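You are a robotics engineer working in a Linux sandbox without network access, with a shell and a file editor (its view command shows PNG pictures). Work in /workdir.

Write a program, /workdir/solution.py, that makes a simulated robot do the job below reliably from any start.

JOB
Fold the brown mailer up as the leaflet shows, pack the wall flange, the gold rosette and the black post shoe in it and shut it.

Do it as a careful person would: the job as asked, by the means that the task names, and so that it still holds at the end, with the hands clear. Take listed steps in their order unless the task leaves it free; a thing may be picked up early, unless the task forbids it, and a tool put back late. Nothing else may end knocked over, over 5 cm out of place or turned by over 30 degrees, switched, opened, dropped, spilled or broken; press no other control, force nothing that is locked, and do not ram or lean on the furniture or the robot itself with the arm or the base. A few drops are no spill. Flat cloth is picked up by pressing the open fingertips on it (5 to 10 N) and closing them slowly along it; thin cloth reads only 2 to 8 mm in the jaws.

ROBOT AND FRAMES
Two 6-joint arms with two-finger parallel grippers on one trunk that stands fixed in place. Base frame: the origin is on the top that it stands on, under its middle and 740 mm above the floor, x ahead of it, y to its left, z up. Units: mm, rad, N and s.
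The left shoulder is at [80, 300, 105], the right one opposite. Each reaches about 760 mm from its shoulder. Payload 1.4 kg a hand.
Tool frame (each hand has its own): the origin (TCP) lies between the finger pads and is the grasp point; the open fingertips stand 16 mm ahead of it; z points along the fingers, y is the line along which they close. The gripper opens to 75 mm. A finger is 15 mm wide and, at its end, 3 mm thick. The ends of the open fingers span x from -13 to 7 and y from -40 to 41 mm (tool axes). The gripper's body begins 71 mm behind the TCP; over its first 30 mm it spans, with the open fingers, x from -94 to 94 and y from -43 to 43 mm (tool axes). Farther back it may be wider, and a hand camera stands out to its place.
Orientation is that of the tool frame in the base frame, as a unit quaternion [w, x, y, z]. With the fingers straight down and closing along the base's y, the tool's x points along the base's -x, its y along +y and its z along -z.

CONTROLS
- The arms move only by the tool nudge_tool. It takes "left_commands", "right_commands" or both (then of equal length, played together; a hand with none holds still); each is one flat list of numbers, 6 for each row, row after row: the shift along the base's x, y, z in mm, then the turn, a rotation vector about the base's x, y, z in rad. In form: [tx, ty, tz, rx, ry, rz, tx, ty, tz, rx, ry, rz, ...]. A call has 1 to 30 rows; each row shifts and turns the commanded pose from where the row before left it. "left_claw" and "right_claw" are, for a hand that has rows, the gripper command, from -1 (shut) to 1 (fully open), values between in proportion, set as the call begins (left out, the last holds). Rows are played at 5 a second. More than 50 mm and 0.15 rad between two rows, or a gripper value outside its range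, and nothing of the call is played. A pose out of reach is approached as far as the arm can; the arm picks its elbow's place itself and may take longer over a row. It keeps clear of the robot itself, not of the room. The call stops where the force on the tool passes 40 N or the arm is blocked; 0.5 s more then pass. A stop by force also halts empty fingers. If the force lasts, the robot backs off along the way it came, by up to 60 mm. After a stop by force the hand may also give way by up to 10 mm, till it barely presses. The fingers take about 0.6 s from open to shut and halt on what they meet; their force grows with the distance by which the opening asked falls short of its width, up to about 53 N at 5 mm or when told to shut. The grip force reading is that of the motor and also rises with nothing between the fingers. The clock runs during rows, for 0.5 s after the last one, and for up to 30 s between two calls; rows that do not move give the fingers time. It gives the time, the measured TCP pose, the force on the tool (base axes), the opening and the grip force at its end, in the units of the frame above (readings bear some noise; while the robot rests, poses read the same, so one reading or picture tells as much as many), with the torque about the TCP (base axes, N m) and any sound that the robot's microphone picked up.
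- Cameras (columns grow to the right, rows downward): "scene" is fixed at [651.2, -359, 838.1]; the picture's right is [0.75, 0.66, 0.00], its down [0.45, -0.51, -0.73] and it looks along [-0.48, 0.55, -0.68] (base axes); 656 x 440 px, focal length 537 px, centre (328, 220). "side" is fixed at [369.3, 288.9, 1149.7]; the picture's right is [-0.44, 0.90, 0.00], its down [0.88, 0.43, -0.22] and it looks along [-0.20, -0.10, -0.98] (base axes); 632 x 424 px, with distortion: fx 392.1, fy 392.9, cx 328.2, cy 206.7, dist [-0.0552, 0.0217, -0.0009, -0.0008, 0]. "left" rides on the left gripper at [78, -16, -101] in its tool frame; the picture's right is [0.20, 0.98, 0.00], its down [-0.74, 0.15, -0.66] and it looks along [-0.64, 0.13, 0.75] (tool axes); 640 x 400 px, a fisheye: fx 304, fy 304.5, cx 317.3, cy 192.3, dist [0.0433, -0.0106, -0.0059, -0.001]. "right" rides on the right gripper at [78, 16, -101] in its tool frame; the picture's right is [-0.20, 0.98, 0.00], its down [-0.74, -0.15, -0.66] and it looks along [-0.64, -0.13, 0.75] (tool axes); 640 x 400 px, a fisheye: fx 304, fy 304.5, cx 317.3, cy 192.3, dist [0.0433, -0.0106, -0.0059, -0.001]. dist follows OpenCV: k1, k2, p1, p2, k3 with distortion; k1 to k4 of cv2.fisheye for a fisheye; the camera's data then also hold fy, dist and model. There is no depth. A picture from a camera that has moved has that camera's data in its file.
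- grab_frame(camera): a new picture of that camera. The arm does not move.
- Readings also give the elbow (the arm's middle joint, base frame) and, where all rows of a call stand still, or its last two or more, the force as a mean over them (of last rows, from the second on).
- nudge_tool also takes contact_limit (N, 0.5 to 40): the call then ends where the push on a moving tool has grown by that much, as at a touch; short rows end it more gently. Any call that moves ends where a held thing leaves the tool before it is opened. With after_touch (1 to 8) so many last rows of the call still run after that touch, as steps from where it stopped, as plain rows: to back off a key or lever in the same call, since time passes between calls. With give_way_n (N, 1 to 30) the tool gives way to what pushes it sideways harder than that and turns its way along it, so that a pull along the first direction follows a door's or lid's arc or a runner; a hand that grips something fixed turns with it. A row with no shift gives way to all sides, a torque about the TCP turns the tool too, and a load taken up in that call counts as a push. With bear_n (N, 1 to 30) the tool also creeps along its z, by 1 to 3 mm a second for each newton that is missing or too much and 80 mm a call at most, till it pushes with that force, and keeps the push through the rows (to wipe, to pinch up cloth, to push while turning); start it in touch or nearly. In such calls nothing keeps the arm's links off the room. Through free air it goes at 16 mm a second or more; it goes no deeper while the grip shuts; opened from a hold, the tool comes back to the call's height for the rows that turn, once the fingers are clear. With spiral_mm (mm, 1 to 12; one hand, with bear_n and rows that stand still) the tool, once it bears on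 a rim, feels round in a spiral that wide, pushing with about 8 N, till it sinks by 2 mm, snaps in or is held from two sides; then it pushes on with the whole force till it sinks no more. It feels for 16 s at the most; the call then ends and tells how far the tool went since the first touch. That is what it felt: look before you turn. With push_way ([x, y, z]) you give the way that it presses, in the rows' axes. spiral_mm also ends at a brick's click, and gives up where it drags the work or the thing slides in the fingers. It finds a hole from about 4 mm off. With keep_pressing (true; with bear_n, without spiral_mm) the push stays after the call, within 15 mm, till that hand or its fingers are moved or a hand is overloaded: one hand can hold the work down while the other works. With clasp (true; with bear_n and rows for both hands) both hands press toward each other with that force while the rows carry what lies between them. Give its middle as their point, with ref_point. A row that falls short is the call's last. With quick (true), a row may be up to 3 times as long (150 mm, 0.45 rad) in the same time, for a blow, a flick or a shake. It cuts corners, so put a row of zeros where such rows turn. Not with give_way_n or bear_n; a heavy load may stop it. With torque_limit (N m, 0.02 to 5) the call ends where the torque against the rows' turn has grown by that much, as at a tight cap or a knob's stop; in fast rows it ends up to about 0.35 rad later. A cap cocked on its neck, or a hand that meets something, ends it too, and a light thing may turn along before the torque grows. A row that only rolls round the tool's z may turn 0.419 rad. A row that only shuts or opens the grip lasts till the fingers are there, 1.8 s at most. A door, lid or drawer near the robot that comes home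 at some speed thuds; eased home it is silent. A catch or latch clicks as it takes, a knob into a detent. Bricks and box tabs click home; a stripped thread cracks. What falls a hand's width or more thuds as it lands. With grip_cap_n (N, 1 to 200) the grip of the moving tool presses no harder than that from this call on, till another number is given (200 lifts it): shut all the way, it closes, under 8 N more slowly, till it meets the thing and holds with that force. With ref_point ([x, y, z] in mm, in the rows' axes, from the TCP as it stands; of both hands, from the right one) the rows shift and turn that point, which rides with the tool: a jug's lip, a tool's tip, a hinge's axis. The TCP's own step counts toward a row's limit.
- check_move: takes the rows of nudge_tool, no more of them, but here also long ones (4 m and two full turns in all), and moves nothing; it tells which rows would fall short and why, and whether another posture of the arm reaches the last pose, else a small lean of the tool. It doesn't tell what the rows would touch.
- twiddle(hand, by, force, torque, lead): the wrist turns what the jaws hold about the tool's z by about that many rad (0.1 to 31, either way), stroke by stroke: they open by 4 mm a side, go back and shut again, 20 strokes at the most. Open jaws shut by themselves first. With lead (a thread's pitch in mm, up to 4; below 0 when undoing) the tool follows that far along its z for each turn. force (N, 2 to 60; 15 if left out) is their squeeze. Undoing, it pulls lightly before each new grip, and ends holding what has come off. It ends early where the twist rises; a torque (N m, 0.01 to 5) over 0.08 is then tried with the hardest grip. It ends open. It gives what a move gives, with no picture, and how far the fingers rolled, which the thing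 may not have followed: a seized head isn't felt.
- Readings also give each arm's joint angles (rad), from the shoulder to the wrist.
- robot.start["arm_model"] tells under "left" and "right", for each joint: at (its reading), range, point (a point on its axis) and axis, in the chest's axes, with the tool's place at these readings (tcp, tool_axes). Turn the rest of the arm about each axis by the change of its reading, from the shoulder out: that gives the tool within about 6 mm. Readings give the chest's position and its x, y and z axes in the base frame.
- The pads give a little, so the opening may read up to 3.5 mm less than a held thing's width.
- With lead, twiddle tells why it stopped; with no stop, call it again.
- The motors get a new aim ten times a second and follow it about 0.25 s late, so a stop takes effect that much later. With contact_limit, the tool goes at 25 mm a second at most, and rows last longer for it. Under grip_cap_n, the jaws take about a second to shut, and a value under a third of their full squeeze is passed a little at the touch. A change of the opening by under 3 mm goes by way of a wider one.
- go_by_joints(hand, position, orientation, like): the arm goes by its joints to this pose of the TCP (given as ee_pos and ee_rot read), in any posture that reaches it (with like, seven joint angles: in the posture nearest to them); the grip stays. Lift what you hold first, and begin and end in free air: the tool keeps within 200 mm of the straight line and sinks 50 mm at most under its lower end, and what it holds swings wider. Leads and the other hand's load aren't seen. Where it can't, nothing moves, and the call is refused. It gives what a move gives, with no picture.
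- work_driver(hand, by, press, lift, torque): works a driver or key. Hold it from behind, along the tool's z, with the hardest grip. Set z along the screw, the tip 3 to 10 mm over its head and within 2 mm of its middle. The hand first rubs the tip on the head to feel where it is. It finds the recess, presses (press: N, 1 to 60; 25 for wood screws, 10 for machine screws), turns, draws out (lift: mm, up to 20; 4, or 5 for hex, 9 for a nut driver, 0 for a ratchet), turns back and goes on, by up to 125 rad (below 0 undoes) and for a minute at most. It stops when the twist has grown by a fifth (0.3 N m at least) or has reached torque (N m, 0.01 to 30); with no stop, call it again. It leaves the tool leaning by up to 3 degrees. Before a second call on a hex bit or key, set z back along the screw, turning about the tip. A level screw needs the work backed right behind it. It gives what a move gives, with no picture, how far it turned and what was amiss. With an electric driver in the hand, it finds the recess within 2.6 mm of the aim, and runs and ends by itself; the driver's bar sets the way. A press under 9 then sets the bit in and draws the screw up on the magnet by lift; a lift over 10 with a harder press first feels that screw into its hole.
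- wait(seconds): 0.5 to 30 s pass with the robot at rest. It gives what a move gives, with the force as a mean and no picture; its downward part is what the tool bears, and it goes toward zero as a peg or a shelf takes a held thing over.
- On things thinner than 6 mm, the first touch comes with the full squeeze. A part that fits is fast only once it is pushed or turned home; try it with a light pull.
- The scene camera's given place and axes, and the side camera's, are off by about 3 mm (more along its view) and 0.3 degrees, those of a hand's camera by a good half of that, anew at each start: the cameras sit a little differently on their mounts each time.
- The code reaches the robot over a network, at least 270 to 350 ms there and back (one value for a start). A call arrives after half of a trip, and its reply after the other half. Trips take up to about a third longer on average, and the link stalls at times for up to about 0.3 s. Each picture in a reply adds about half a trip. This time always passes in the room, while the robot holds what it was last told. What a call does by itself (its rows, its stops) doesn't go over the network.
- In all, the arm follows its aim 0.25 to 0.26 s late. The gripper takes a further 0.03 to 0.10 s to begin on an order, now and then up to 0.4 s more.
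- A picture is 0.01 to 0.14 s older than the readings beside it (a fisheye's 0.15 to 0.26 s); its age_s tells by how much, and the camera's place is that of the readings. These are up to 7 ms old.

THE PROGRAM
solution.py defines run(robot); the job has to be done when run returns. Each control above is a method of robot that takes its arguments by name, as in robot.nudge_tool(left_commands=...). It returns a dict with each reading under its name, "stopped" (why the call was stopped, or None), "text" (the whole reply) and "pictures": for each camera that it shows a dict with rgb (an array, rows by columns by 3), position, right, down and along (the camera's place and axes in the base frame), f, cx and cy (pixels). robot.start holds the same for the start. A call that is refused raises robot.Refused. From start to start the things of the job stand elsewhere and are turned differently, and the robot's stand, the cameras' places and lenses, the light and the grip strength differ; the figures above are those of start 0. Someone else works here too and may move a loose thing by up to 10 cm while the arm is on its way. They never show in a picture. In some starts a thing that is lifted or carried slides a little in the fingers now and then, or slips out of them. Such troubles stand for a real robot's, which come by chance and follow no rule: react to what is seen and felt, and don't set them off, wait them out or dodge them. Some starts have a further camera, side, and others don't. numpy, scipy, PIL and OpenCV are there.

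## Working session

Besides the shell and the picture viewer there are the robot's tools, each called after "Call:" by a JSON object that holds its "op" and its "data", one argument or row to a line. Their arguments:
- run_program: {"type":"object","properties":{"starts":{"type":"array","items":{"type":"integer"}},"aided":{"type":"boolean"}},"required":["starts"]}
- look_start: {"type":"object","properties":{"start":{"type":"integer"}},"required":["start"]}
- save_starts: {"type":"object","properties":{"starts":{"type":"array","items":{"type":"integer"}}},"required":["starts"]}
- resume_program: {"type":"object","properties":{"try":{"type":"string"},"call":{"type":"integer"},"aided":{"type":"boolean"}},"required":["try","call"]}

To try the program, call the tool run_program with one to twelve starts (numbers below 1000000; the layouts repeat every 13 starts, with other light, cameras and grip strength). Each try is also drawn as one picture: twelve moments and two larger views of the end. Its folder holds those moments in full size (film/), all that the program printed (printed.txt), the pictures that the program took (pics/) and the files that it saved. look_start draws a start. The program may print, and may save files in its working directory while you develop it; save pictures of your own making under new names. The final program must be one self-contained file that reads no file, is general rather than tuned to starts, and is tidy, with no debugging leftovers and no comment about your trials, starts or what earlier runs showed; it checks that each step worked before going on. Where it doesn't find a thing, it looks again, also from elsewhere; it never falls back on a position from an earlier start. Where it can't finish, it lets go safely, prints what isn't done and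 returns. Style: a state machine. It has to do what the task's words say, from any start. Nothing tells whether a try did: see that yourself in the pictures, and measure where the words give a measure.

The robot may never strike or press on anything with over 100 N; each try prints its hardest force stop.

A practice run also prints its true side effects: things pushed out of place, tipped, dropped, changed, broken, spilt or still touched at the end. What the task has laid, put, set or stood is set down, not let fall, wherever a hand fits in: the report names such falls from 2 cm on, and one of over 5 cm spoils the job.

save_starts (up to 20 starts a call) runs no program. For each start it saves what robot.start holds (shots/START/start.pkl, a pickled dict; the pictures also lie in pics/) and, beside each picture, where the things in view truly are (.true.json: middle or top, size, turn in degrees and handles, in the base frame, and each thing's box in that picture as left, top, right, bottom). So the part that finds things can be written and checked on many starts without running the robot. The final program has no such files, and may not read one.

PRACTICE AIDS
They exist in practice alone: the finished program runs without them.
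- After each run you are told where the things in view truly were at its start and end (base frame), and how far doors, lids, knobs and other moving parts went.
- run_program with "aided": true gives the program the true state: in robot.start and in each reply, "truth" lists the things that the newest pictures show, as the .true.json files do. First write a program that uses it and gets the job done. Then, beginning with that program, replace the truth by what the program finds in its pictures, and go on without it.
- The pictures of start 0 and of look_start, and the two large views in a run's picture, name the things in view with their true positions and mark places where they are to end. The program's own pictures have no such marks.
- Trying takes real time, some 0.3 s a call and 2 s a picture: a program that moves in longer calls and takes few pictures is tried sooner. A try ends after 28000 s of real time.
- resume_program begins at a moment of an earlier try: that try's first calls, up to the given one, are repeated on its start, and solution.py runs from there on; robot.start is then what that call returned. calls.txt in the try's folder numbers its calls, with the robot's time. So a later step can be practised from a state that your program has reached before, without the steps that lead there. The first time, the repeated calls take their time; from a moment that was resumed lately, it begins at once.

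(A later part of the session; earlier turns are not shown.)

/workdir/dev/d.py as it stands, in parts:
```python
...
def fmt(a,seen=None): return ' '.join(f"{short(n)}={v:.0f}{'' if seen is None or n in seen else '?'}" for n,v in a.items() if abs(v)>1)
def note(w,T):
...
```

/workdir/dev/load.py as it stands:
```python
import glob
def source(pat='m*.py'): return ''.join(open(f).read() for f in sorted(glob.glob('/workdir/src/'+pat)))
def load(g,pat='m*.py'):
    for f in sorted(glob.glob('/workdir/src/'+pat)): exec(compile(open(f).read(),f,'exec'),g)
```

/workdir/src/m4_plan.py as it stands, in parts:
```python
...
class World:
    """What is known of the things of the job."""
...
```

View /workdir/runs/077_start13/film.png

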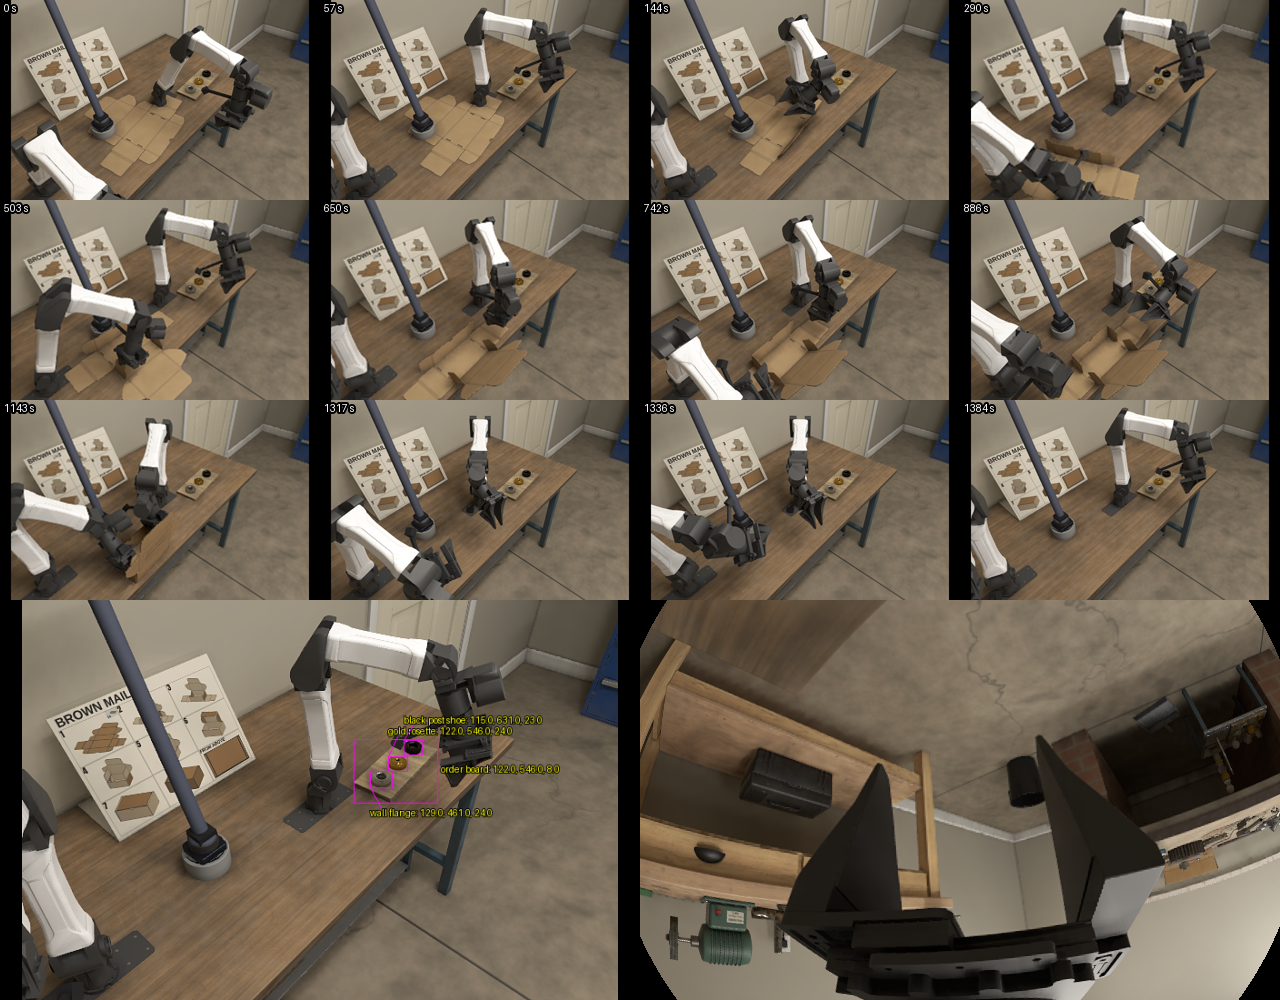

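```bash
cd /workdir; cat > dev/tr.py <<'EOF'
"""true hinge angles in a run's pictures: tr.py run start from to"""
from d import *
def truth(run,s,a,b):
    for f in sorted(glob.glob(f'/workdir/runs/{run:03d}_start{s}/p[0-9]*.pkl')):
        n=int(os.path.basename(f)[1:-4])
        if a<=n<=b:
            p=pickle.load(open(f,'rb')); w=World(); seen=note(w,p['truth'] or []); yield n,p,w,seen
if __name__=='__main__':
    for n,p,w,seen in truth(*map(int,sys.argv[1:5])): print(n,p['cam'][:2],w.place if 'base' in seen else '',fmt({k:v for k,v in w.angles.items() if k in seen}))
EOF
for s in 11 12 13 15 20 3; do echo "[$s]"; awk '/^> /{on=($3=="roll_in"); if(on) printf "\n%s %s %s | %s %s %s %s\n",$2,$5,$7,$12,$13,$14,$15} on&&/lead<roll_in|hold_down/{print "   hold",$5,$6,$7} on&&/roll_in<attempt/{split($7,f,","); if (f[3]+0>15||/click|stopped/) print "   ",$2,$5,$7,$8,$9,$10,$11,$12,$13}' runs/077_start$s/log.txt | cut -c1-110; done
```

```text
[11]

584 right s=1 | left m11 LBe lean=44
   hold (-97,26,46.6)(-95,26,46.6) u(.01,-.63,.78) F(0,2,6)
    604 (93,20,16.4)(102,20,16.5) F(-2,0,21) w9.1 g9    
    605 (88,20,16.4)(102,20,16.5) F(-3,-0,22) w13.7 g0 {'heard': 'click, click'} 

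630 left s=-1 | right m24 [ 95.
   hold (91,-17,44.6)(99,-17,44.6) u(-.00,-.34,.94) F(2,-1,10)
    650 (-104,17,16.6)(-95,17,16.4) F(2,-1,20) w8.8 g11    
    651 (-105,17,15.7)(-91,17,15.4) F(3,-0,18) w13.7 g0    
    654 (-104,13,17.9)(-95,14,17.7) F(1,-5,25) w8.5 g30    
    655 (-106,12,14.8)(-91,12,14.6) F(0,-2,24) w14.4 g0    
    658 (-104,13,16.7)(-95,13,16.5) F(-0,-4,23) w8.5 g28    
    659 (-106,11,13.9)(-92,11,13.6) F(1,-2,24) w13.4 g0    
    662 (-103,13,16.7)(-95,13,16.4) F(1,-3,24) w8.6 g30    
    663 (-105,12,14.5)(-92,12,14.3) F(1,-1,23) w13.7 g0    

677 left s=-1 | right m24 [ 95.
   hold (91,-15,44.9)(100,-15,44.9) u(.00,-.34,.94) F(0,1,10)
    697 (-104,13,20.5)(-96,13,20.3) F(-0,-4,25) w8.7 g25    
    698 (-108,10,13.6)(-94,10,13.2) F(1,-1,23) w13.5 g0 {'heard': 'click, click'} 
[12]

508 right s=1 | left m14 LBe lean=52
   hold (-95,28,47.1)(-93,28,47.1) u(-.00,-.73,.68) F(-0,-1,7)
    529 (94,19,15.5)(103,19,15.7) F(-1,1,21) w8.9 g10    
    530 (89,20,15.6)(104,19,15.7) F(-1,-0,24) w14.3 g2    
    533 (93,17,18.4)(102,17,18.5) F(-1,-5,24) w8.5 g31    
    534 (91,15,13.1)(104,15,13.4) F(-2,-1,24) w13.7 g0 {'heard': 'click, click'} 

545 left s=-1 | right m18 [95. 10.
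   hold (91,8,41.7)(99,8,41.8) u(.00,-.76,.65) F(-1,-1,10)
    565 (-102,15,20.8)(-94,15,20.6) F(1,-6,27) w8.2 g31 {'left hand out of
    566 (-106,13,15.2)(-92,13,14.9) F(1,-2,26) w14.1 g0    
    569 (-103,14,17.3)(-94,14,17.2) F(1,-5,24) w8.4 g34    
    570 (-105,13,15.4)(-90,13,15.3) F(0,-1,24) w14.2 g0    
    573 (-102,14,18.5)(-94,14,18.4) F(-0,-6,25) w8.7 g27    
    574 (-105,13,13.5)(-91,13,13.2) F(1,0,20) w13.7 g0 {'heard': 'click, click'} 
[13]

420 left s=-1 | right m14 RBe lean=52
   hold (95,30,46.5)(97,30,46.5) u(.02,-.73,.68) F(1,-1,9)
    441 (-104,18,18.1)(-95,18,18.0) F(1,1,24) w9.1 g9    
    442 (-106,18,16.9)(-92,19,16.7) F(2,1,21) w14.2 g0 {'heard': 'click, click'} 

453 right s=1 | left m24 [-95. -15.
   hold (-100,-17,42.2)(-91,-17,42.2) u(.00,-.34,.94) F(1,1,8)
    473 (97,18,16.1)(106,18,16.4) F(-1,0,21) w8.8 g9    
    474 (93,18,15.5)(107,18,15.8) F(-2,-1,22) w13.7 g0    
    477 (97,18,15.9)(106,18,16.1) F(-2,-1,24) w8.9 g10    
    478 (93,18,15.2)(107,18,15.4) F(-1,-1,24) w13.9 g0    
    481 (97,17,16.4)(106,17,16.5) F(-0,-3,23) w8.6 g33    
    482 (92,17,14.9)(106,17,15.1) F(2,-1,24) w14.5 g1    
    485 (97,17,15.3)(105,17,15.5) F(0,-1,26) w8.8 g33    
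    486 (93,16,14.6)(107,16,14.9) F(1,-0,25) w13.8 g1    

501 right s=1 | left m24 [-95. -15.
   hold (-100,-17,44.0)(-91,-17,44.0) u(.00,-.34,.94) F(-2,1,10)
    518 (71,21,32.3)(101,21,26.7) F(-1,0,0) w30.9 g1 {'stopped': 'stopped in row
    523 (95,13,16.5)(103,13,16.7) F(-1,-3,21) w8.8 g13    
    524 (89,12,15.0)(104,12,15.2) F(-0,-2,23) w14.5 g3    
    527 (94,13,16.4)(103,13,16.6) F(0,-4,24) w8.5 g31    
    528 (90,13,14.5)(104,13,14.6) F(1,-2,24) w14.4 g0    
    531 (94,13,14.6)(103,13,14.8) F(-1,-1,21) w9.1 g8    
    532 (90,13,14.7)(104,13,14.9) F(-1,-1,24) w14.0 g0    
    535 (95,13,15.2)(104,13,15.4) F(-1,-2,22) w9.1 g12    
    536 (90,13,14.5)(104,13,14.7) F(-2,-1,22) w14.0 g0    

551 right s=1 | left m24 [-95. -15.
   hold (-101,-16,43.5)(-91,-16,43.5) u(.00,-.34,.94) F(-1,-3,9)
    567 (57,23,74.0)(106,24,53.4) F(1,-1,1) w52.9 g0 {'stopped': 'stopped in row
    573 (94,12,14.5)(103,12,14.7) F(0,-2,30) w8.5 g28    
    574 (90,12,14.0)(104,12,14.2) F(1,-1,27) w13.7 g0    
    577 (94,11,14.7)(102,12,14.9) F(2,-2,30) w8.5 g33    
    578 (90,12,14.5)(104,12,14.7) F(0,-2,30) w13.9 g1    
    581 (95,12,14.6)(103,12,14.8) F(1,-3,29) w8.4 g33    
    582 (90,12,14.3)(104,12,14.5) F(1,-1,28) w14.0 g0    
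    585 (94,12,14.7)(103,12,14.9) F(-0,-2,29) w8.5 g33    
    586 (90,12,14.4)(103,12,14.6) F(-1,-3,28) w13.5 g0    

615 right s=1 | left m18 [-95. 10.
   hold (-100,8,42.9)(-91,8,42.9) u(-.00,-.76,.65) F(1,-1,6)
[15]

549 right s=1 | left m18 LBe lean=52
   hold (-98,28,45.1)(-95,28,45.1) u(-.01,-.73,.69) F(-1,-1,9)
    571 (95,18,15.7)(105,18,15.8) F(-1,-1,20) w9.2 g11    
    572 (91,17,14.4)(105,17,14.4) F(0,0,22) w14.2 g4    
    575 (94,16,18.1)(103,16,18.2) F(-2,-4,23) w8.9 g33    
    576 (92,15,12.8)(106,14,12.9) F(-1,-2,22) w13.5 g0 {'heard': 'click, click'} 

587 left s=-1 | right m23 [95. 10.
   hold (90,9,43.4)(99,9,43.4) u(.00,-.56,.83) F(-1,-0,11)
    607 (-104,14,18.4)(-95,14,18.2) F(-0,-6,26) w8.6 g36    
    608 (-108,11,12.3)(-94,11,11.8) F(-0,-2,22) w13.9 g0 {'heard': 'click, click'} 
[20]

470 right s=1 | left m15 LBe lean=52
   hold (-97,30,42.7)(-95,30,42.7) u(-.02,-.73,.68) F(2,3,7)
    493 (86,20,27.8)(96,20,27.6) F(-1,-0,-0) w9.7 g9 {'heard': 'click, click'} 
    494 (91,18,14.7)(101,17,14.7) F(-2,0,17) w9.6 g10    
    495 (87,18,14.7)(101,18,14.6) F(-3,0,19) w14.2 g0    

506 left s=-1 | right m18 [95. 10.
   hold (91,10,43.2)(100,10,43.2) u(-.00,-.76,.65) F(-1,-1,9)
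    526 (-105,18,17.6)(-96,18,17.4) F(1,-5,25) w8.8 g22 {'heard': 'click, click'} 
    527 (-107,17,14.5)(-93,17,14.3) F(-0,-1,26) w14.0 g0    
[3]

414 left s=-1 | right m17 RBe lean=52
   hold (96,27,43.7)(98,27,43.7) u(.01,-.73,.69) F(-0,2,6)
    434 (-103,17,16.8)(-93,17,16.7) F(2,-1,22) w9.2 g9    
    435 (-103,17,15.7)(-88,17,15.7) F(-1,1,23) w14.6 g3    
    438 (-102,15,14.7)(-93,15,14.7) F(2,-0,20) w9.3 g8    
    439 (-103,15,14.4)(-89,15,14.5) F(2,-0,21) w14.3 g0 {'heard': 'click, click'} 
```

```bash
cd /workdir; for a in "11 595 600" "11 612 616" "11 703 707" "12 517 519" "12 541 545" "13 431 431" "13 450 453" "15 558 562" "15 583 587" "20 478 483" "20 502 506"; do echo "[$a]"; ./R dev/tr.py 77 $a | sed -E 's/ (lid|tuck|[LR]w)=[-0-9]+//g'| cut -c1-110; done
```

```text
[11 595 600]
[11 612 616]
614 ri [215. 114. -75.] front=89 back=83 Ro=90 Rt=81 LFe=88 LBe=89
615 sc [215. 114. -75.] front=89 back=83 Ro=90 Rt=81 LFe=88 LBe=89
616 si [215. 114. -75.] front=89 back=83 Ro=90 Rt=81 LFe=88 LBe=89
[11 703 707]
703 le [211. -16. -97.] front=89 RBe=90 Ro=90 Rt=75 Ri=104 LFe=90 LBe=90 Lo=90 Lt=81 Li=98
704 ri [211. -16. -97.] front=89 RBe=90 Ro=90 Rt=75 Ri=104 LFe=90 LBe=90 Lo=90 Lt=81 Li=98
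707 le [211. -16. -97.] front=89 back=83 RBe=90 Ro=90 Rt=75 Ri=104 Lt=81
[12 517 519]
519 ri [239.  41. -91.] front=90 back=88 Ri=19 LFe=88 LBe=89 Li=19
[12 541 545]
543 ri [234.  45. -94.] front=90 back=84 Rt=91 LFe=88 LBe=90 Li=19
544 sc [234.  45. -94.] front=90 back=84 Rt=91 LFe=88 LBe=90 Li=19
545 si [234.  45. -94.] front=90 back=84 Rt=91 LFe=88 LBe=90 Li=19
[13 431 431]
431 le [225.   8. -90.] front=88 back=87 RFe=88 RBe=88 Ri=19 Li=19
[13 450 453]
451 le [220.   5. -87.] front=88 back=83 RFe=88 RBe=90 Ri=19
452 sc [220.   5. -87.] front=88 back=83 RFe=88 RBe=90 Ri=19
453 si [220.   5. -87.] front=88 back=83 RFe=88 RBe=90 Ri=19
[15 558 562]
561 ri [220.   1. -90.] front=89 back=87 Ri=19 LFe=87 LBe=89 Li=19
[15 583 587]
585 ri [214.   2. -93.] front=89 back=84 Rt=89 LFe=87 LBe=90 Li=19
586 sc [214.   2. -93.] front=89 back=84 Rt=89 LFe=87 LBe=90 Li=19
587 si [214.   2. -93.] front=89 back=84 Rt=89 LFe=87 LBe=90 Li=19
[20 478 483]
481 ri [216.  -5. -88.] front=88 back=89 Ri=19 LFe=87 LBe=88 Li=19
[20 502 506]
504 ri [214.   1. -90.] front=88 back=84 LFe=87 LBe=90 Li=19
505 sc [214.   1. -90.] front=88 back=84 LFe=87 LBe=90 Li=19
506 si [214.   1. -90.] front=88 back=84 LFe=87 LBe=90 Li=19
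```

```bash
cd /workdir; export W=175; f(){ ./L 77 $@ | grep -v '^  u' | sed 's/<attempt//; s/roll_in/ri/; s/travel<approach/tr/; s/stopped in row/row/'; }; f 3 439 447; f 13 615 634; f 5 468 481 | cut -c1-330;  grep -h 'fall short' runs/077_start{5,12}/log.txt | cut -c1-330; grep -h -A0 "stopped'" runs/077_start{13,5,11,15,12,20}/log.txt | sed 's/.*  \. \([0-9]* [a-z_<]*\).*stopped in/\1/' | cut -c1-150
```

```text
--- /workdir/runs/077_start3
  . 439 ri L (-103,15,14.4)(-89,15,14.5) u(.01,-.64,.77) F(2,-0,21) w14.3 g0 {'heard': 'click, click'}
  . 440 ri L (-101,17,19.6)(-71,17,20.6) u(-.02,-.65,.76) F(-2,-0,1) w30.1 g0 {'left hand out of reach, approached as far as the arm can': 'row 2 (row 2: the arm 
!! 440 Setback in rolling in the side walls: a move was stopped.
  . 441 withdraw<unwind L (-97,35,20.9)(-67,33,21.5) u(-.05,-.65,.76) F(-1,-1,1) w30.0 g0 {'stopped': 'row 2 (left hand): the force on the tool passed its limit at 
  . 442 lead<ease_back_wall R (103,33,44.4)(105,33,44.4) u(-.02,-.74,.67) F(2,1,-0) w1.9 g56 {'right hand out of reach, approached as far as the arm can': 'row 1 (row 1: the a
  . 443 withdraw<unwind R (106,12,75.9)(108,12,76.0) u(-.07,-.97,.23) F(0,2,0) w1.9 g55 {'stopped': 'row 6 (right hand): the force on the tool passed its limit at 4
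  . 446 travel<view_of L (-127,-83,165.4)(-102,-33,214.5) u(-.85,-.08,.52) F(-1,1,1) w75.0 g0 
--- /workdir/runs/077_start13
  = 615 t1289 look (235,74,-100) err -3,-2,0.3  front=86 back=83 RFe=89 RBe=86 Ro=50? Rt=43? Ri=69
> 615 ri 15 right m13 s=1 [145.  16.  73.] | left m18  [-95.  10.  44.]
  . 616 tr L (-110,-24,72.8)(-75,-25,72.9) u(-.01,-.76,.65) F(0,-0,-0) w35.8 g0 
  . 619 get_round<take_hold L (-112,9,45.3)(-76,9,45.0) u(.00,-.76,.65) F(1,-1,-0) w35.8 g0 
  . 620 pinch<take_hold L (-98,9,43.8)(-89,9,43.7) u(-.00,-.76,.65) F(-1,-0,0) w9.4 g9 
  . 621 pinch<take_hold L (-98,9,44.1)(-90,9,44.0) u(-.00,-.76,.65) F(-0,-0,0) w8.7 g37 
  . 622 hold_down<ri L (-100,8,42.9)(-91,8,42.9) u(-.00,-.76,.65) F(1,-1,6) w8.8 g38 {'left hand out of reach, approached as far as the arm can': "row 1 (row 1: the arm w
!! 622 Setback in rolling in the side walls: a move was stopped.
  . 623 withdraw<unwind L (-89,27,61.1)(-80,27,61.4) u(-.02,-.81,.58) F(-1,-1,-1) w8.8 g39 
  . 624 withdraw<unwind L (-98,28,63.8)(-68,28,64.9) u(-.02,-.82,.57) F(0,1,0) w29.8 g0 
  . 625 back_off<withdraw L (-83,52,134.8)(-53,52,137.7) u(-.04,-.88,.48) F(-1,-0,-1) w29.8 g0 {'heard': 'thud'}
  . 628 travel<view_of R (135,40,203.3)(184,1,161.4) u(.76,.47,.45) F(0,-2,0) w74.8 g0 
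--- /workdir/runs/077_start5
  = 468 t999 look (216,6,-91) err -4,-4,0.3  front=87 back=45 RFe=87 RBe=89 Ri=13/18! LFe=89? LBe=89 Li=18?
## 468 SIDE_WALLS t999 wall989 cpu151
> 468 ri 13 right m13 s=1 [252.  38.   6.] | left m17 LBe lean=52 swing=90 up=50 [-95.  67.  52.]
  . 469 travel<park R (407,130,148.8)(473,96,148.6) u(-.18,-.36,.91) F(-3,-1,-2) w74.9 g0 
  . 470 tr L (-106,63,104.2)(-83,62,104.4) u(-.01,-.07,1.00) F(1,1,1) w23.7 g0 
  . 473 get_round<clasp L (-106,67,54.4)(-83,67,54.5) u(-.00,-.06,1.00) F(0,0,1) w23.7 g0 
  . 474 pinch<clasp L (-96,67,52.2)(-94,67,52.2) u(.00,-.06,1.00) F(-0,0,-1) w2.4 g18 
  . 475 pinch<clasp L (-96,67,52.2)(-94,67,52.2) u(.00,-.06,1.00) F(1,0,0) w2.4 g18 
  . 476 pinch<clasp L (-99,67,52.2)(-91,67,52.2) u(.00,-.06,1.00) F(1,-0,-0) w7.3 g0 
  . 477 pinch<clasp L (-96,67,52.2)(-94,67,52.2) u(.00,-.06,1.00) F(-0,1,0) w2.3 g54 
  . 478 lead<ri L (-96,28,44.9)(-94,28,44.9) u(-.01,-.73,.69) F(1,3,4) w2.3 g54 
  . 479 tr R (269,41,51.3)(269,41,51.3) u(.70,-.00,.71) F(-0,1,0) w0.0 g37 
  . 481 right hand would fall short: row 13 (row 13: the arm would meet the other arm; short by 73.0 mm and 0.035 rad; another posture of the arm reaches the last pose)
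!! 481 Setback in rolling in the side walls: the stroke is out of reach.
  . 481 right hand would fall short: row 13 (row 13: the arm would meet the other arm; short by 73.0 mm and 0.035 rad; another posture of the arm reaches the last pose)
  . 505 left hand would fall short: row 13 (row 13: the arm would meet the other arm; short by 63.0 mm and 0.0 rad; another posture of the arm reaches the last pose)
  . 528 right hand would fall short: row 13 (row 13: the arm would meet the other arm; short by 70.0 mm and 0.035 rad; another posture of the arm reaches the last pose)
  . 286 left hand would fall short: row 5, 6 (row 5: the arm would meet the robot's body; short by 6.0 mm and 0.017 rad; no clear posture reaches the last pose from here; it does with the tool turned by [-0.192, 0.0, -0.175] rad about the base axes)
164 prise<attempt row 8 (left hand): the arm was blocked; the commanded pose is now the measured one'}
--
518 roll_in<attempt row 4 (right hand): the held thing left the tool; the commanded pose is now the measured one'}
--
567 roll_in<attempt row 4 (right hand): the held thing left the tool; the commanded pose is now the measured one'}
--
150 prise<attempt row 4 (right hand): the force on the tool passed its limit at 40 N (the readings are from after the'}
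--
522 prise<attempt row 2 (right hand): the force on the tool passed its limit at 40 N (the readings are from after the'}
```

```bash
cd /workdir; wc -l src/*.py; cat dev/h3.py; cat dev/ed.py; nproc; free -g
```

```text
   142 src/m0_head.py
   177 src/m1_arm.py
   142 src/m2_mailer.py
   400 src/m3_sight.py
    47 src/m3b_parts.py
   303 src/m4_plan.py
   153 src/m5_body.py
   148 src/m5_eyes.py
   715 src/m6_ops.py
   209 src/m7_job.py
  2436 total
"""dev harness for the whole program: logging, estimate against truth, pickles for resuming"""
import sys,traceback,os
os.environ['OMP_NUM_THREADS']='1'; os.environ['OPENBLAS_NUM_THREADS']='1'
sys.path.insert(0,'/workdir/dev')
from d import *
import d
cv2.setNumThreads(1)
LOG=open('log.txt','w'); T0=time.time()
def log(*a): print(*a,file=LOG,flush=True)
class Stop(BaseException): pass
def tips(j,h):
    a=j.body.arms[h]; B=np.eye(4) if j.world.place is None else j.world.pose; P=inverse(B)@a.pose; t=carry(P,np.array([[0,a.opening/2,0],[0,-a.opening/2,0]]))
    f=lambda v,d=0:','.join(f'{x:.{d}f}' for x in v)
    return f"{h[0].upper()} ({f(t[0,:2])},{t[0,2]:.1f})({f(t[1,:2])},{t[1,2]:.1f}) u({f(-P[:3,2],2).replace('0.','.')}) F({f(B[:3,:3].T@a.force)}) w{a.opening:.1f} g{j.body.reply.get(h+'_grip_force',0):.0f}"
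def desc(ch): return ' | '.join(f'{w.hand} m{w.merit:.0f} '+' '.join(short(v) if k=='name' else f'{k}={v:.0f}' for k,v in w.how.items() if k=='name' or np.isscalar(v) and k not in('opening','approach','thickness','span','part'))+f' {w.poses[1][:3,3].round()}' for w in ch)
def callers():
    f=sys._getframe(); N=[]
    while f:
        if '/src/' in f.f_code.co_filename and 'm5_body' not in f.f_code.co_filename or f.f_code.co_name in('travel','park'): N.append(f.f_code.co_name)
        f=f.f_back
    return '<'.join(N[:2])
class Spy:
    def __init__(s,r): s.r=r; s.n=0; s.start=dict(r.start); s.Refused=r.Refused; s.last=r.start; s.true=World(); s.seen=set(); s.tilt=0; s.job=None; s.tt={}; s.take(r.start)
    def take(s,r):
        T=r.get('truth') or []; s.seen|=note(s.true,T)
        for t in T:
            s.tt[t['name']]=t
            if t['name']=='brown mailer': s.tilt=t['tilt']
    def __getattr__(s,n):
        def f(**k):
            if time.time()-T0>s.limit: raise Stop('wall time')
            r=getattr(s.r,n)(**k); s.n+=1; s.text=r['text']
            if 'left_ee_pos' in r: s.last=r
            if n=='nudge_tool':
                s.seen=set()
                ex={a:str(b)[:110] for a,b in r.items() if b and('out of reach' in a or a=='stopped' or 'sound' in a or 'heard' in a)}
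                b=s.job.body; c=b.clicks; b.read(r); b.clicks=c; log('  .',s.n,callers(),*[tips(s.job,h) for h in HANDS if h+'_commands' in k],ex or '')
            if n=='check_move' and 'fall short' in r['text']: log('  .',s.n,r['text'][:300])
            if n=='grab_frame':
                c=k['camera']; p=r['pictures'][c]; s.take(r)
                pickle.dump(dict(cam=c,tag=callers(),pic=p,truth=r.get('truth'),read={a:b for a,b in s.last.items() if a not in('pictures','truth','text')}),open(f'p{s.n:03d}.pkl','wb'))
            return r
        return f
def state(j,tag):
    w,t=j.world,S.true
    if w.place is None: return
    free=free_hinges(w.angles); A=[]
    for n in HINGES:
        a=w.angles[n]
        if n in S.seen and abs(a-t.angles[n])>4 and (n in free or abs(a-t.angles[n])>12): A.append(f'{short(n)}={a:.0f}/{t.angles[n]:.0f}!')
        elif abs(a)>3 and n in free: A.append(f'{short(n)}={a:.0f}'+('' if n in S.seen else '?'))
    e='' if 'base' not in S.seen else 'err %.0f,%.0f,%.1f'%(*(w.place-t.place)[:2],wrap(w.place[2]-t.place[2]))
    log(f"  = {S.n} t{S.last['time_s']:.0f} {tag} ({w.place[0]:.0f},{w.place[1]:.0f},{wrap(w.place[2]):.0f})",e,f'TILT {S.tilt}' if abs(S.tilt)>2 else '',*A)
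def wrapm(cls,name,after):
    old=getattr(cls,name)
    def f(s,*a,**k):
        r=old(s,*a,**k); after(s,r,*a,**k); return r
    setattr(cls,name,f)
def _upd(s,views,ranges,places=None,old=Tracker.update):
    before=list(ranges); t=time.process_time(); snap=(s.state,s.covariance.copy(),dict(ranges),S.n)
    ok=old(s,views,ranges,places); am,tot=s.support(views,1.5)
    log('  u',S.n,''.join(v.camera.name[:2] for v in views),'ok' if ok else 'FAIL','search' if places is not None else '',f'{tot:.0f}/{am:.0f}',[short(n) for n in before] or '','left',[short(n) for n in ranges] or '',f'{time.process_time()-t:.1f}s')
    pickle.dump(snap,open(f'u{S.n:03d}{"s" if places is not None else ""}.pkl','wb'))
    return ok
def _fp(views,name,spots,old=d.find_part):
    spot,fit=old(views,name,spots); t=S.true.parts.get(name)
    log('  p',S.n,''.join(v.camera.name[:2] for v in views),name,spot,f'{fit:.2f}','' if t is None else f'err {spot-t}'); return spot,fit
wrapm(Eyes,'look',lambda s,r,*a:state(S.job,'look'))
wrapm(Eyes,'survey',lambda s,r,**k:(state(S.job,'survey'),log('  cal',*[f'{np.degrees(a.offsets[:6])} {a.offsets[6:]}' for a in s.body.arms.values()])))
class J(Job):
    def advance(s):
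        r=s.body.robot; s.body.robot=None; rep=s.body.reply; s.body.reply={k:v for k,v in rep.items() if k not in('pictures',)}; s.undo=[]
        pickle.dump(s,open(f'j{S.n:03d}.pkl','wb')); s.body.robot=r
        if s.state!=getattr(s,'old',None): log('##',S.n,s.state.name,f"t{S.last['time_s']:.0f} wall{time.time()-T0:.0f} cpu{time.process_time():.0f}"); s.old=s.state
        if s.state.name==S.until: raise Stop('until')
        if abs(S.tilt)>25: raise Stop('tipped')
        super().advance()
    def attempt(s,run,ways,sweep=()):
        if isinstance(run,partial): P=run.args[0][-1]; log('>',S.n,'slide',ways[0].hand,short(ways[0].how.get('name','wall')),f'({P[0]:.0f},{P[1]:.0f},{wrap(P[2]):.0f})')
        else: log('>',S.n,run.__name__,f'{s.body.planner.rate([[x] for x in ways],s.world.place[None])[0][0]:.0f}',desc(ways))
        super().attempt(run,ways,sweep)
def main(robot,limit=1500,until=None,setbacks=14,resume=None,hook=None):
    global S
    d.print=lambda *a:log('!!',S.n,*a); Tracker.update=_upd; d.find_part=_fp
    S=Spy(robot); S.limit=limit; S.until=until; d.MOST_SETBACKS=setbacks
    start=int(os.getcwd().split('start')[-1].split('_')[0])
    if 'arm_model' in robot.start: j=J(S)
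    else:
        f=resume[start]; f=glob.glob(f'/workdir/runs/{f[0]:03d}_*')[0]+f'/j{f[1]:03d}.pkl'; j=pickle.load(open(f,'rb')); j.body.robot=S; S.n=resume[start][1]; S.last=j.body.reply; j.old=None; j.setbacks=0; j.visits.clear()
    S.job=j
    try:
        if hook: hook(j)
        j.run()
    except Stop as e: log('STOP',e)
    except Exception as e: log('CRASH',traceback.format_exc()[-1500:])
    log('END',S.n,j.state.name,f"t{S.last['time_s']:.0f} wall{time.time()-T0:.0f} cpu{time.process_time():.0f} setbacks {j.setbacks} rss{__import__('resource').getrusage(0).ru_maxrss//1000}")
import os; os.chdir('/workdir')
def sub(f,a,b,n=1):
    s=open(f).read(); assert s.count(a)>=1,(f,a); assert n==0 or s.count(a)==n,(f,a,s.count(a)); open(f,'w').write(s.replace(a,b))
def cut(f,a,b,new):
    s=open(f).read(); i=s.index(a); j=s.index(b,i) if b else len(s); open(f,'w').write(s[:i]+new+s[j:])
H,M1,M2,M3,P,M4,M5,EY,M6,M7=['src/'+x for x in('m0_head.py','m1_arm.py','m2_mailer.py','m3_sight.py','m3b_parts.py','m4_plan.py','m5_body.py','m5_eyes.py','m6_ops.py','m7_job.py')]
2
               total        used        free      shared  buff/cache   available
Mem:               3           0           3           0           0           3
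Swap:              0           0           0
```

```bash
cd /workdir; cat src/m5_body.py; cat src/m7_job.py
```

```text
# -------------------------------------------------------------------------------------- motion

MOST_LEAD = vec(5, 5, 4, 2.2, 1.6, 0.5) * 1000 / STIFFNESS      # about 10 N at the fingertips


@dataclass
class Push:
    """A pose to be kept while the hand pushes with a force, at a point given in its own axes."""
    pose: np.ndarray
    force: np.ndarray
    at: tuple = (0, 0, 0)


class Body:
    """Moves the arms through true poses and keeps their readings."""

    def __init__(self, robot, world):
        self.robot = robot
        self.arms = {hand: Arm(hand) for hand in HANDS}
        self.planner = Planner(self.arms, world)
        self.reply = None
        self.clicks = 0
        self.read(robot.start)
        for arm in self.arms.values():
            arm.aim = arm.q

    def read(self, reply):
        self.reply = reply
        self.clicks += str(reply.get("heard")).count("click")
        for hand, arm in self.arms.items():
            w, x, y, z = reply[hand + "_ee_rot"]
            tcp = frame(Rotation.from_quat([x, y, z, w]).as_matrix(), reply[hand + "_ee_pos"])
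            arm.q = backward(hand, tcp @ TCP_TO_TIPS)[0]
            arm.opening = reply[hand + "_gripper_width"]
            arm.force = np.array(reply[hand + "_ft_force"])

    def wait(self, seconds):
        self.read(self.robot.wait(seconds=seconds))

    def aim_for(self, hand, target):
        """The soft joints push as hard as their aim lies beyond where they are."""
        pose = target.pose if isinstance(target, Push) else target
        q, margin = self.arms[hand].solve(pose)
        if margin < -4:
            raise Setback("a pose is out of reach")
        if isinstance(target, Push):
            links = self.arms[hand].links(q)
            q = q + joint_torques(links, target.force, carry(pose, np.array([target.at]))[0]) / STIFFNESS
        return np.clip(q, JOINT_LOW + 0.003, JOINT_HIGH - 0.003)

    def play(self, aims, openings=None, step=45.0, **options):
        """Take the arms through lists of joint angles; tells whether they got through.

        The controller also stops where something leaves the fingers; unless they are loaded, that is no reason to."""
        count = max(len(path) for path in aims.values())
        paths = {h: np.array([self.arms[h].aim, *path] + [path[-1]] * (count - len(path))) for h, path in aims.items()}
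        rows = {h: [path[0]] for h, path in paths.items()}
        for i in range(count):
            for parts in itertools.count(1):
                legs = {h: along(path[i], path[i + 1], np.arange(parts + 1) / parts) for h, path in paths.items()}
                steps = np.vstack([self.commands(h, leg) for h, leg in legs.items()])
                if norm(steps[:, :3]).max() < step and norm(steps[:, 3:]).max() < 0.14 * min(1, 0.3 + step / 45):
                    break
            for h, leg in legs.items():
                rows[h] += list(leg[1:])
        for first in range(0, len(rows[next(iter(rows))]) - 1, 30):
            call = dict(options)
            for h, path in rows.items():
                part = np.array(path[first:first + 31])
                call[h + "_commands"] = self.commands(h, part).ravel().tolist()
                self.arms[h].aim = part[-1]
                if openings and h in openings:
                    call[h + "_claw"] = float(np.clip(openings[h] / 37.5 - 1, -1, 1))
            self.read(self.robot.nudge_tool(**call))
            stopped = self.reply["stopped"]
            if stopped:
                row = re.search(r"row (\d+)", stopped)
                rest = {h: [arm.aim] for h, arm in self.arms.items() if norm(arm.aim - arm.q) > 0.03}
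                for arm in self.arms.values():
                    arm.aim = arm.q
                if any(self.arms[h].loaded for h in aims) or "left the tool" not in stopped or not row:
                    return False
                rest.update({h: path[min(first + int(row[1]), len(path) - 1):] for h, path in rows.items()})
                return self.play(rest, None, step, **options)
            if any("out of reach" in key for key in self.reply):
                return False
        return True

    @staticmethod
    def commands(hand, q):
        tcp = forward(hand, q).pose @ inverse(TCP_TO_TIPS)
        spin = rotvec(tcp[1:, :3, :3] @ np.swapaxes(tcp[:-1, :3, :3], 1, 2))
        return np.hstack([np.diff(tcp[:, :3, 3], axis=0), spin])

    def move_both(self, targets, openings=None, **options):
        aims = {hand: [self.aim_for(hand, t) for t in path] for hand, path in targets.items()}
        if not self.play(aims, openings, **options):
            raise Setback("a move was stopped")

    def move(self, hand, *targets, opening=None, **options):
        self.move_both({hand: targets}, None if opening is None else {hand: opening}, **options)

    def insist(self, paths, tries=3):
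        """Take the hands through poses against card that resists: the aims go on by as much as the hands fall short."""
        leads = {hand: np.zeros(6) for hand in paths}
        for poses in zip(*paths.values()):
            goals = {hand: self.aim_for(hand, pose) for hand, pose in zip(paths, poses)}
            for _ in range(tries):
                if not self.play({hand: [np.clip(goal + leads[hand], JOINT_LOW + 0.003, JOINT_HIGH - 0.003)] * 2
                                  for hand, goal in goals.items()}, step=10):
                    raise Setback("a move was stopped")
                for hand, goal in goals.items():
                    leads[hand] = np.clip(leads[hand] + 1.2 * (goal - self.arms[hand].q), -MOST_LEAD, MOST_LEAD)
                if all(norm((self.arms[hand].pose - pose)[:3, 3]) < 2.5 for hand, pose in zip(paths, poses)):
                    break

    def grip(self, openings, force=60):
        """Set the fingers of the hands named and give them time; returns nothing, the arms hold the openings."""
        self.play({hand: [self.arms[hand].aim] * 3 for hand in openings}, openings, grip_cap_n=force)

    def squeeze(self, hand, force=60):
        """Shut the fingers on what is between them, and once more if the motor does not take up the force."""
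        self.grip({hand: 0}, force)
        if self.reply[hand + "_grip_force"] < 0.6 * min(force, 45):
            self.grip({hand: self.arms[hand].opening + 4}, force)
            self.grip({hand: 0}, force)

    def touch_down(self, hand, pose):
        """Lower the fingertips lightly onto what is expected at pose; returns how much higher they came to rest."""
        self.move(hand, raised(pose, 8), raised(pose, -7), step=12)
        return self.arms[hand].pose[2, 3] - pose[2, 3] - 0.5

    def travel(self, hand, pose, opening=None):
        """Go round whatever is in the way to a pose in free air."""
        arm, goal = self.arms[hand], self.aim_for(hand, pose)
        if not self.play({hand: self.planner.route(hand, goal)}, None if opening is None else {hand: opening}):
            raise Setback("the arm was stopped on its way")
        if np.abs(arm.q - goal).max() > 0.022:       # an earlier stop has shifted the aim
            arm.aim = arm.q
            self.play({hand: [goal]})

    def can_reach(self, hand, targets):
        """Asks the controller whether it would take the arm through these targets."""
        aims = np.array([self.arms[hand].aim] + [self.aim_for(hand, target) for target in targets])
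        return "fall short" not in self.robot.check_move(**{hand + "_commands": self.commands(hand, aims).ravel().tolist()})["text"]

    def park(self, hand):
        heading = vec(cos(28), SIGN[hand] * sin(28), 0)
        rest = hand_at(vec(60, 300 * SIGN[hand], 150) + 300 * heading, EZ, -heading, 25)
        if norm(self.arms[hand].pose[:3, 3] - rest[:3, 3]) > 40:
            self.travel(hand, rest)


# ------------------------------------------------------------------------------- state machine

class State(Enum):
    SURVEY = "finding the mailer"
    FIND_PARTS = "finding the parts"
    FLAPS = "folding up the front wall and the back ears"
    BACK_WALL = "raising the back wall"
    STATION = "sliding the mailer to where both hands reach it"
    EARS = "folding in the front ears"
    SIDE_WALLS = "rolling in the side walls"
    PACK = "packing the parts"
    LID_FLAPS = "folding the tuck flap and the wings"
    WINGS = "bringing the wings in"
    TUCK = "shutting the lid"
    INSPECT = "checking that the mailer stays shut"
    DONE = "done"


MOST_VISITS = 24        # to one state
MOST_SETBACKS = 14


class Job:
    """Each state has a method of its name. That does one step, if what was last seen calls for one, and returns the next state."""

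    def __init__(self, robot):
        self.world = World()
        self.body = Body(robot, self.world)
        self.eyes = Eyes(self.body, self.world)
        self.state, self.visits = State.SURVEY, Counter()
        self.setbacks = 0
        self.slides = 0         # since the last other step
        self.undo = []          # what has to be done, from last to first, if the present step fails
        self.latest = None      # the hand and the last pose of the latest stroke
        self.unsure = set()     # parts that have to be looked for again
        self.packed = []

    def run(self):
        try:
            while self.state is not State.DONE:
                self.advance()
            print("The mailer is folded, packed and shut.")
        except (GiveUp, self.body.robot.Refused) as reason:
            self.unwind()
            self.clear_hands()
            states = list(State)
            print(f"Stopped: {reason}. Not done:", "; ".join(state.value for state in states[states.index(self.state):-1]))

    def advance(self):
        self.visits[self.state] += 1
        if self.visits[self.state] > MOST_VISITS:
            raise GiveUp("no progress in " + self.state.value)
        try:
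            self.state = getattr(self, self.state.name.lower())()
        except Setback as setback:
            self.recover(setback)

    # The states

    def survey(self):
        self.eyes.survey(with_hands=self.setbacks > 1)
        return State.FIND_PARTS

    def find_parts(self):
        """The parts lie in a row along their board, which the hands and the mailer have to keep clear of."""
        self.eyes.find_parts(list(PARTS))
        row = np.array(list(self.world.parts.values()))
        middle = row.mean(0)
        x, y, _ = np.linalg.svd(row - middle)[2][0]
        self.world.board = on_table((middle[0], middle[1], np.degrees(np.arctan2(-x, y))))
        return State.FLAPS

    def flaps(self):
        return self.work_on(flap_steps(self.world), State.BACK_WALL)

    def back_wall(self):
        if self.world.angles["back"] > 30:
            return State.STATION
        if self.world.angles["back"] < 10 and flap_steps(self.world):
            return State.FLAPS
        return self.work_on([back_wall_step(self.world)])

    def station(self):
        legs = self.body.planner.way_to(MAIN_STATION) if self.slides < 3 else []
        if legs:
            self.slide(legs)
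            return State.STATION
        self.slides = 0
        return State.PACK if all(is_locked(self.world.angles, s) for s in (1, -1)) else State.EARS

    def ears(self):
        return self.work_on(ear_steps(self.world), State.SIDE_WALLS)

    def side_walls(self):
        if ear_steps(self.world):
            return State.EARS
        return self.work_on([roll_in_step(self.world, s) for s in (1, -1) if not is_locked(self.world.angles, s)], State.STATION)

    def pack(self):
        name = next((name for name in PARTS if name not in self.packed), None)
        if name is None:
            return State.LID_FLAPS
        if name in self.unsure:
            self.eyes.find_parts([name])
            self.unsure.remove(name)
        elif not self.world.holds(self.world.parts[name][None])[0]:
            self.work_on([pack_step(self.body.planner, name)])
            if name in self.unsure or not self.world.holds(self.world.parts[name][None])[0] or self.eyes.sees_packed(self.latest[0], name):
                return State.PACK
            self.unsure.add(name)
        else:
            self.packed.append(name)
        return State.PACK

    def lid_flaps(self):
        due = [(name, last) for name, last in (("tuck", 98), (("wing", 1), 95), (("wing", -1), 95)) if self.world.angles[name] < 33]
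        return self.work_on(lid_flap_steps(self.world, *due[0]) if due else [], State.WINGS)

    def wings(self):
        """Wings that are between the walls keep the lid low; caught on the walls' tops, they do not."""
        angles = self.world.angles
        inside = angles["lid"] > 33 and all(angles["wing", s] > 72 for s in (1, -1))
        return self.work_on([] if inside else [wings_step(self.world)], State.TUCK)

    def tuck(self):
        slope = lid_slope(self.world.angles)
        if slope < 7:
            return State.INSPECT
        if slope > 65:
            return State.WINGS
        return self.work_on([shut_step(self.world) if slope < 22 else tuck_step(self.world)])

    def inspect(self):
        self.clear_hands()
        self.body.wait(5)
        self.eyes.look([RIGHT], {"lid": (30, 100)})
        if lid_slope(self.world.angles) > 7:
            return State.TUCK
        self.clear_hands()
        return State.DONE

    # What the states have in common

    def work_on(self, steps, then=None):
        """Do the best of these steps, or slide the mailer to where it can be done; with no step left, go on to then."""
        if not steps:
            return then
        step, ways, legs = self.body.planner.choose(steps, slide=self.slides < 3)
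        if step is None:
            self.slides = 0
            self.eyes.look([HANDS[self.setbacks % 2]], {})
            raise Setback("there is no way to " + steps[0].name)
        if legs:
            self.slide(legs)
        else:
            self.slides = 0
            self.attempt(step.run, ways, step.sweep)
        return self.state

    def slide(self, legs):
        self.slides += 1
        for way, path in legs:
            self.attempt(partial(slide, path), [way])
            off = self.world.place - path[-1]
            if norm(vec(off[0], off[1], 2 * wrap(off[2]))) > 25:
                return

    def attempt(self, run, ways, sweep=()):
        """Do a step with these strokes, and look at what has come of it."""
        passed = [dict(self.world.angles)]
        self.undo, self.latest = [], None
        try:
            self.body.park(OTHER[ways[-1].hand])
            run(self, *ways)
            self.undo = []
        except Setback as setback:
            passed += sweep
            if self.latest:
                self.body.planner.shunned.append(self.latest)
            self.recover(setback)
        passed.append(self.world.angles)
        spans = {name: sorted(angles[name] for angles in passed) for name in free_hinges(self.world.angles)}
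        ranges = {name: (span[0] - (6 if abs(span[0]) < 6 else 12), span[-1] + 20) for name, span in spans.items() if np.ptp(span) > 6}
        self.eyes.look([way.hand for way in ways], ranges)

    def recover(self, setback):
        print(f"Setback in {self.state.value}: {setback}.")
        self.unwind()
        if isinstance(setback, Lost):
            self.unsure.add(setback.name)
        self.setbacks += 1
        if self.setbacks > MOST_SETBACKS:
            raise GiveUp("too much went wrong in " + self.state.value)

    def unwind(self):
        while self.undo:
            with suppress(Setback):
                self.undo.pop()()

    def clear_hands(self):
        for hand in HANDS:
            with suppress(Setback):
                self.body.park(hand)


def run(robot):
    Job(robot).run()
```

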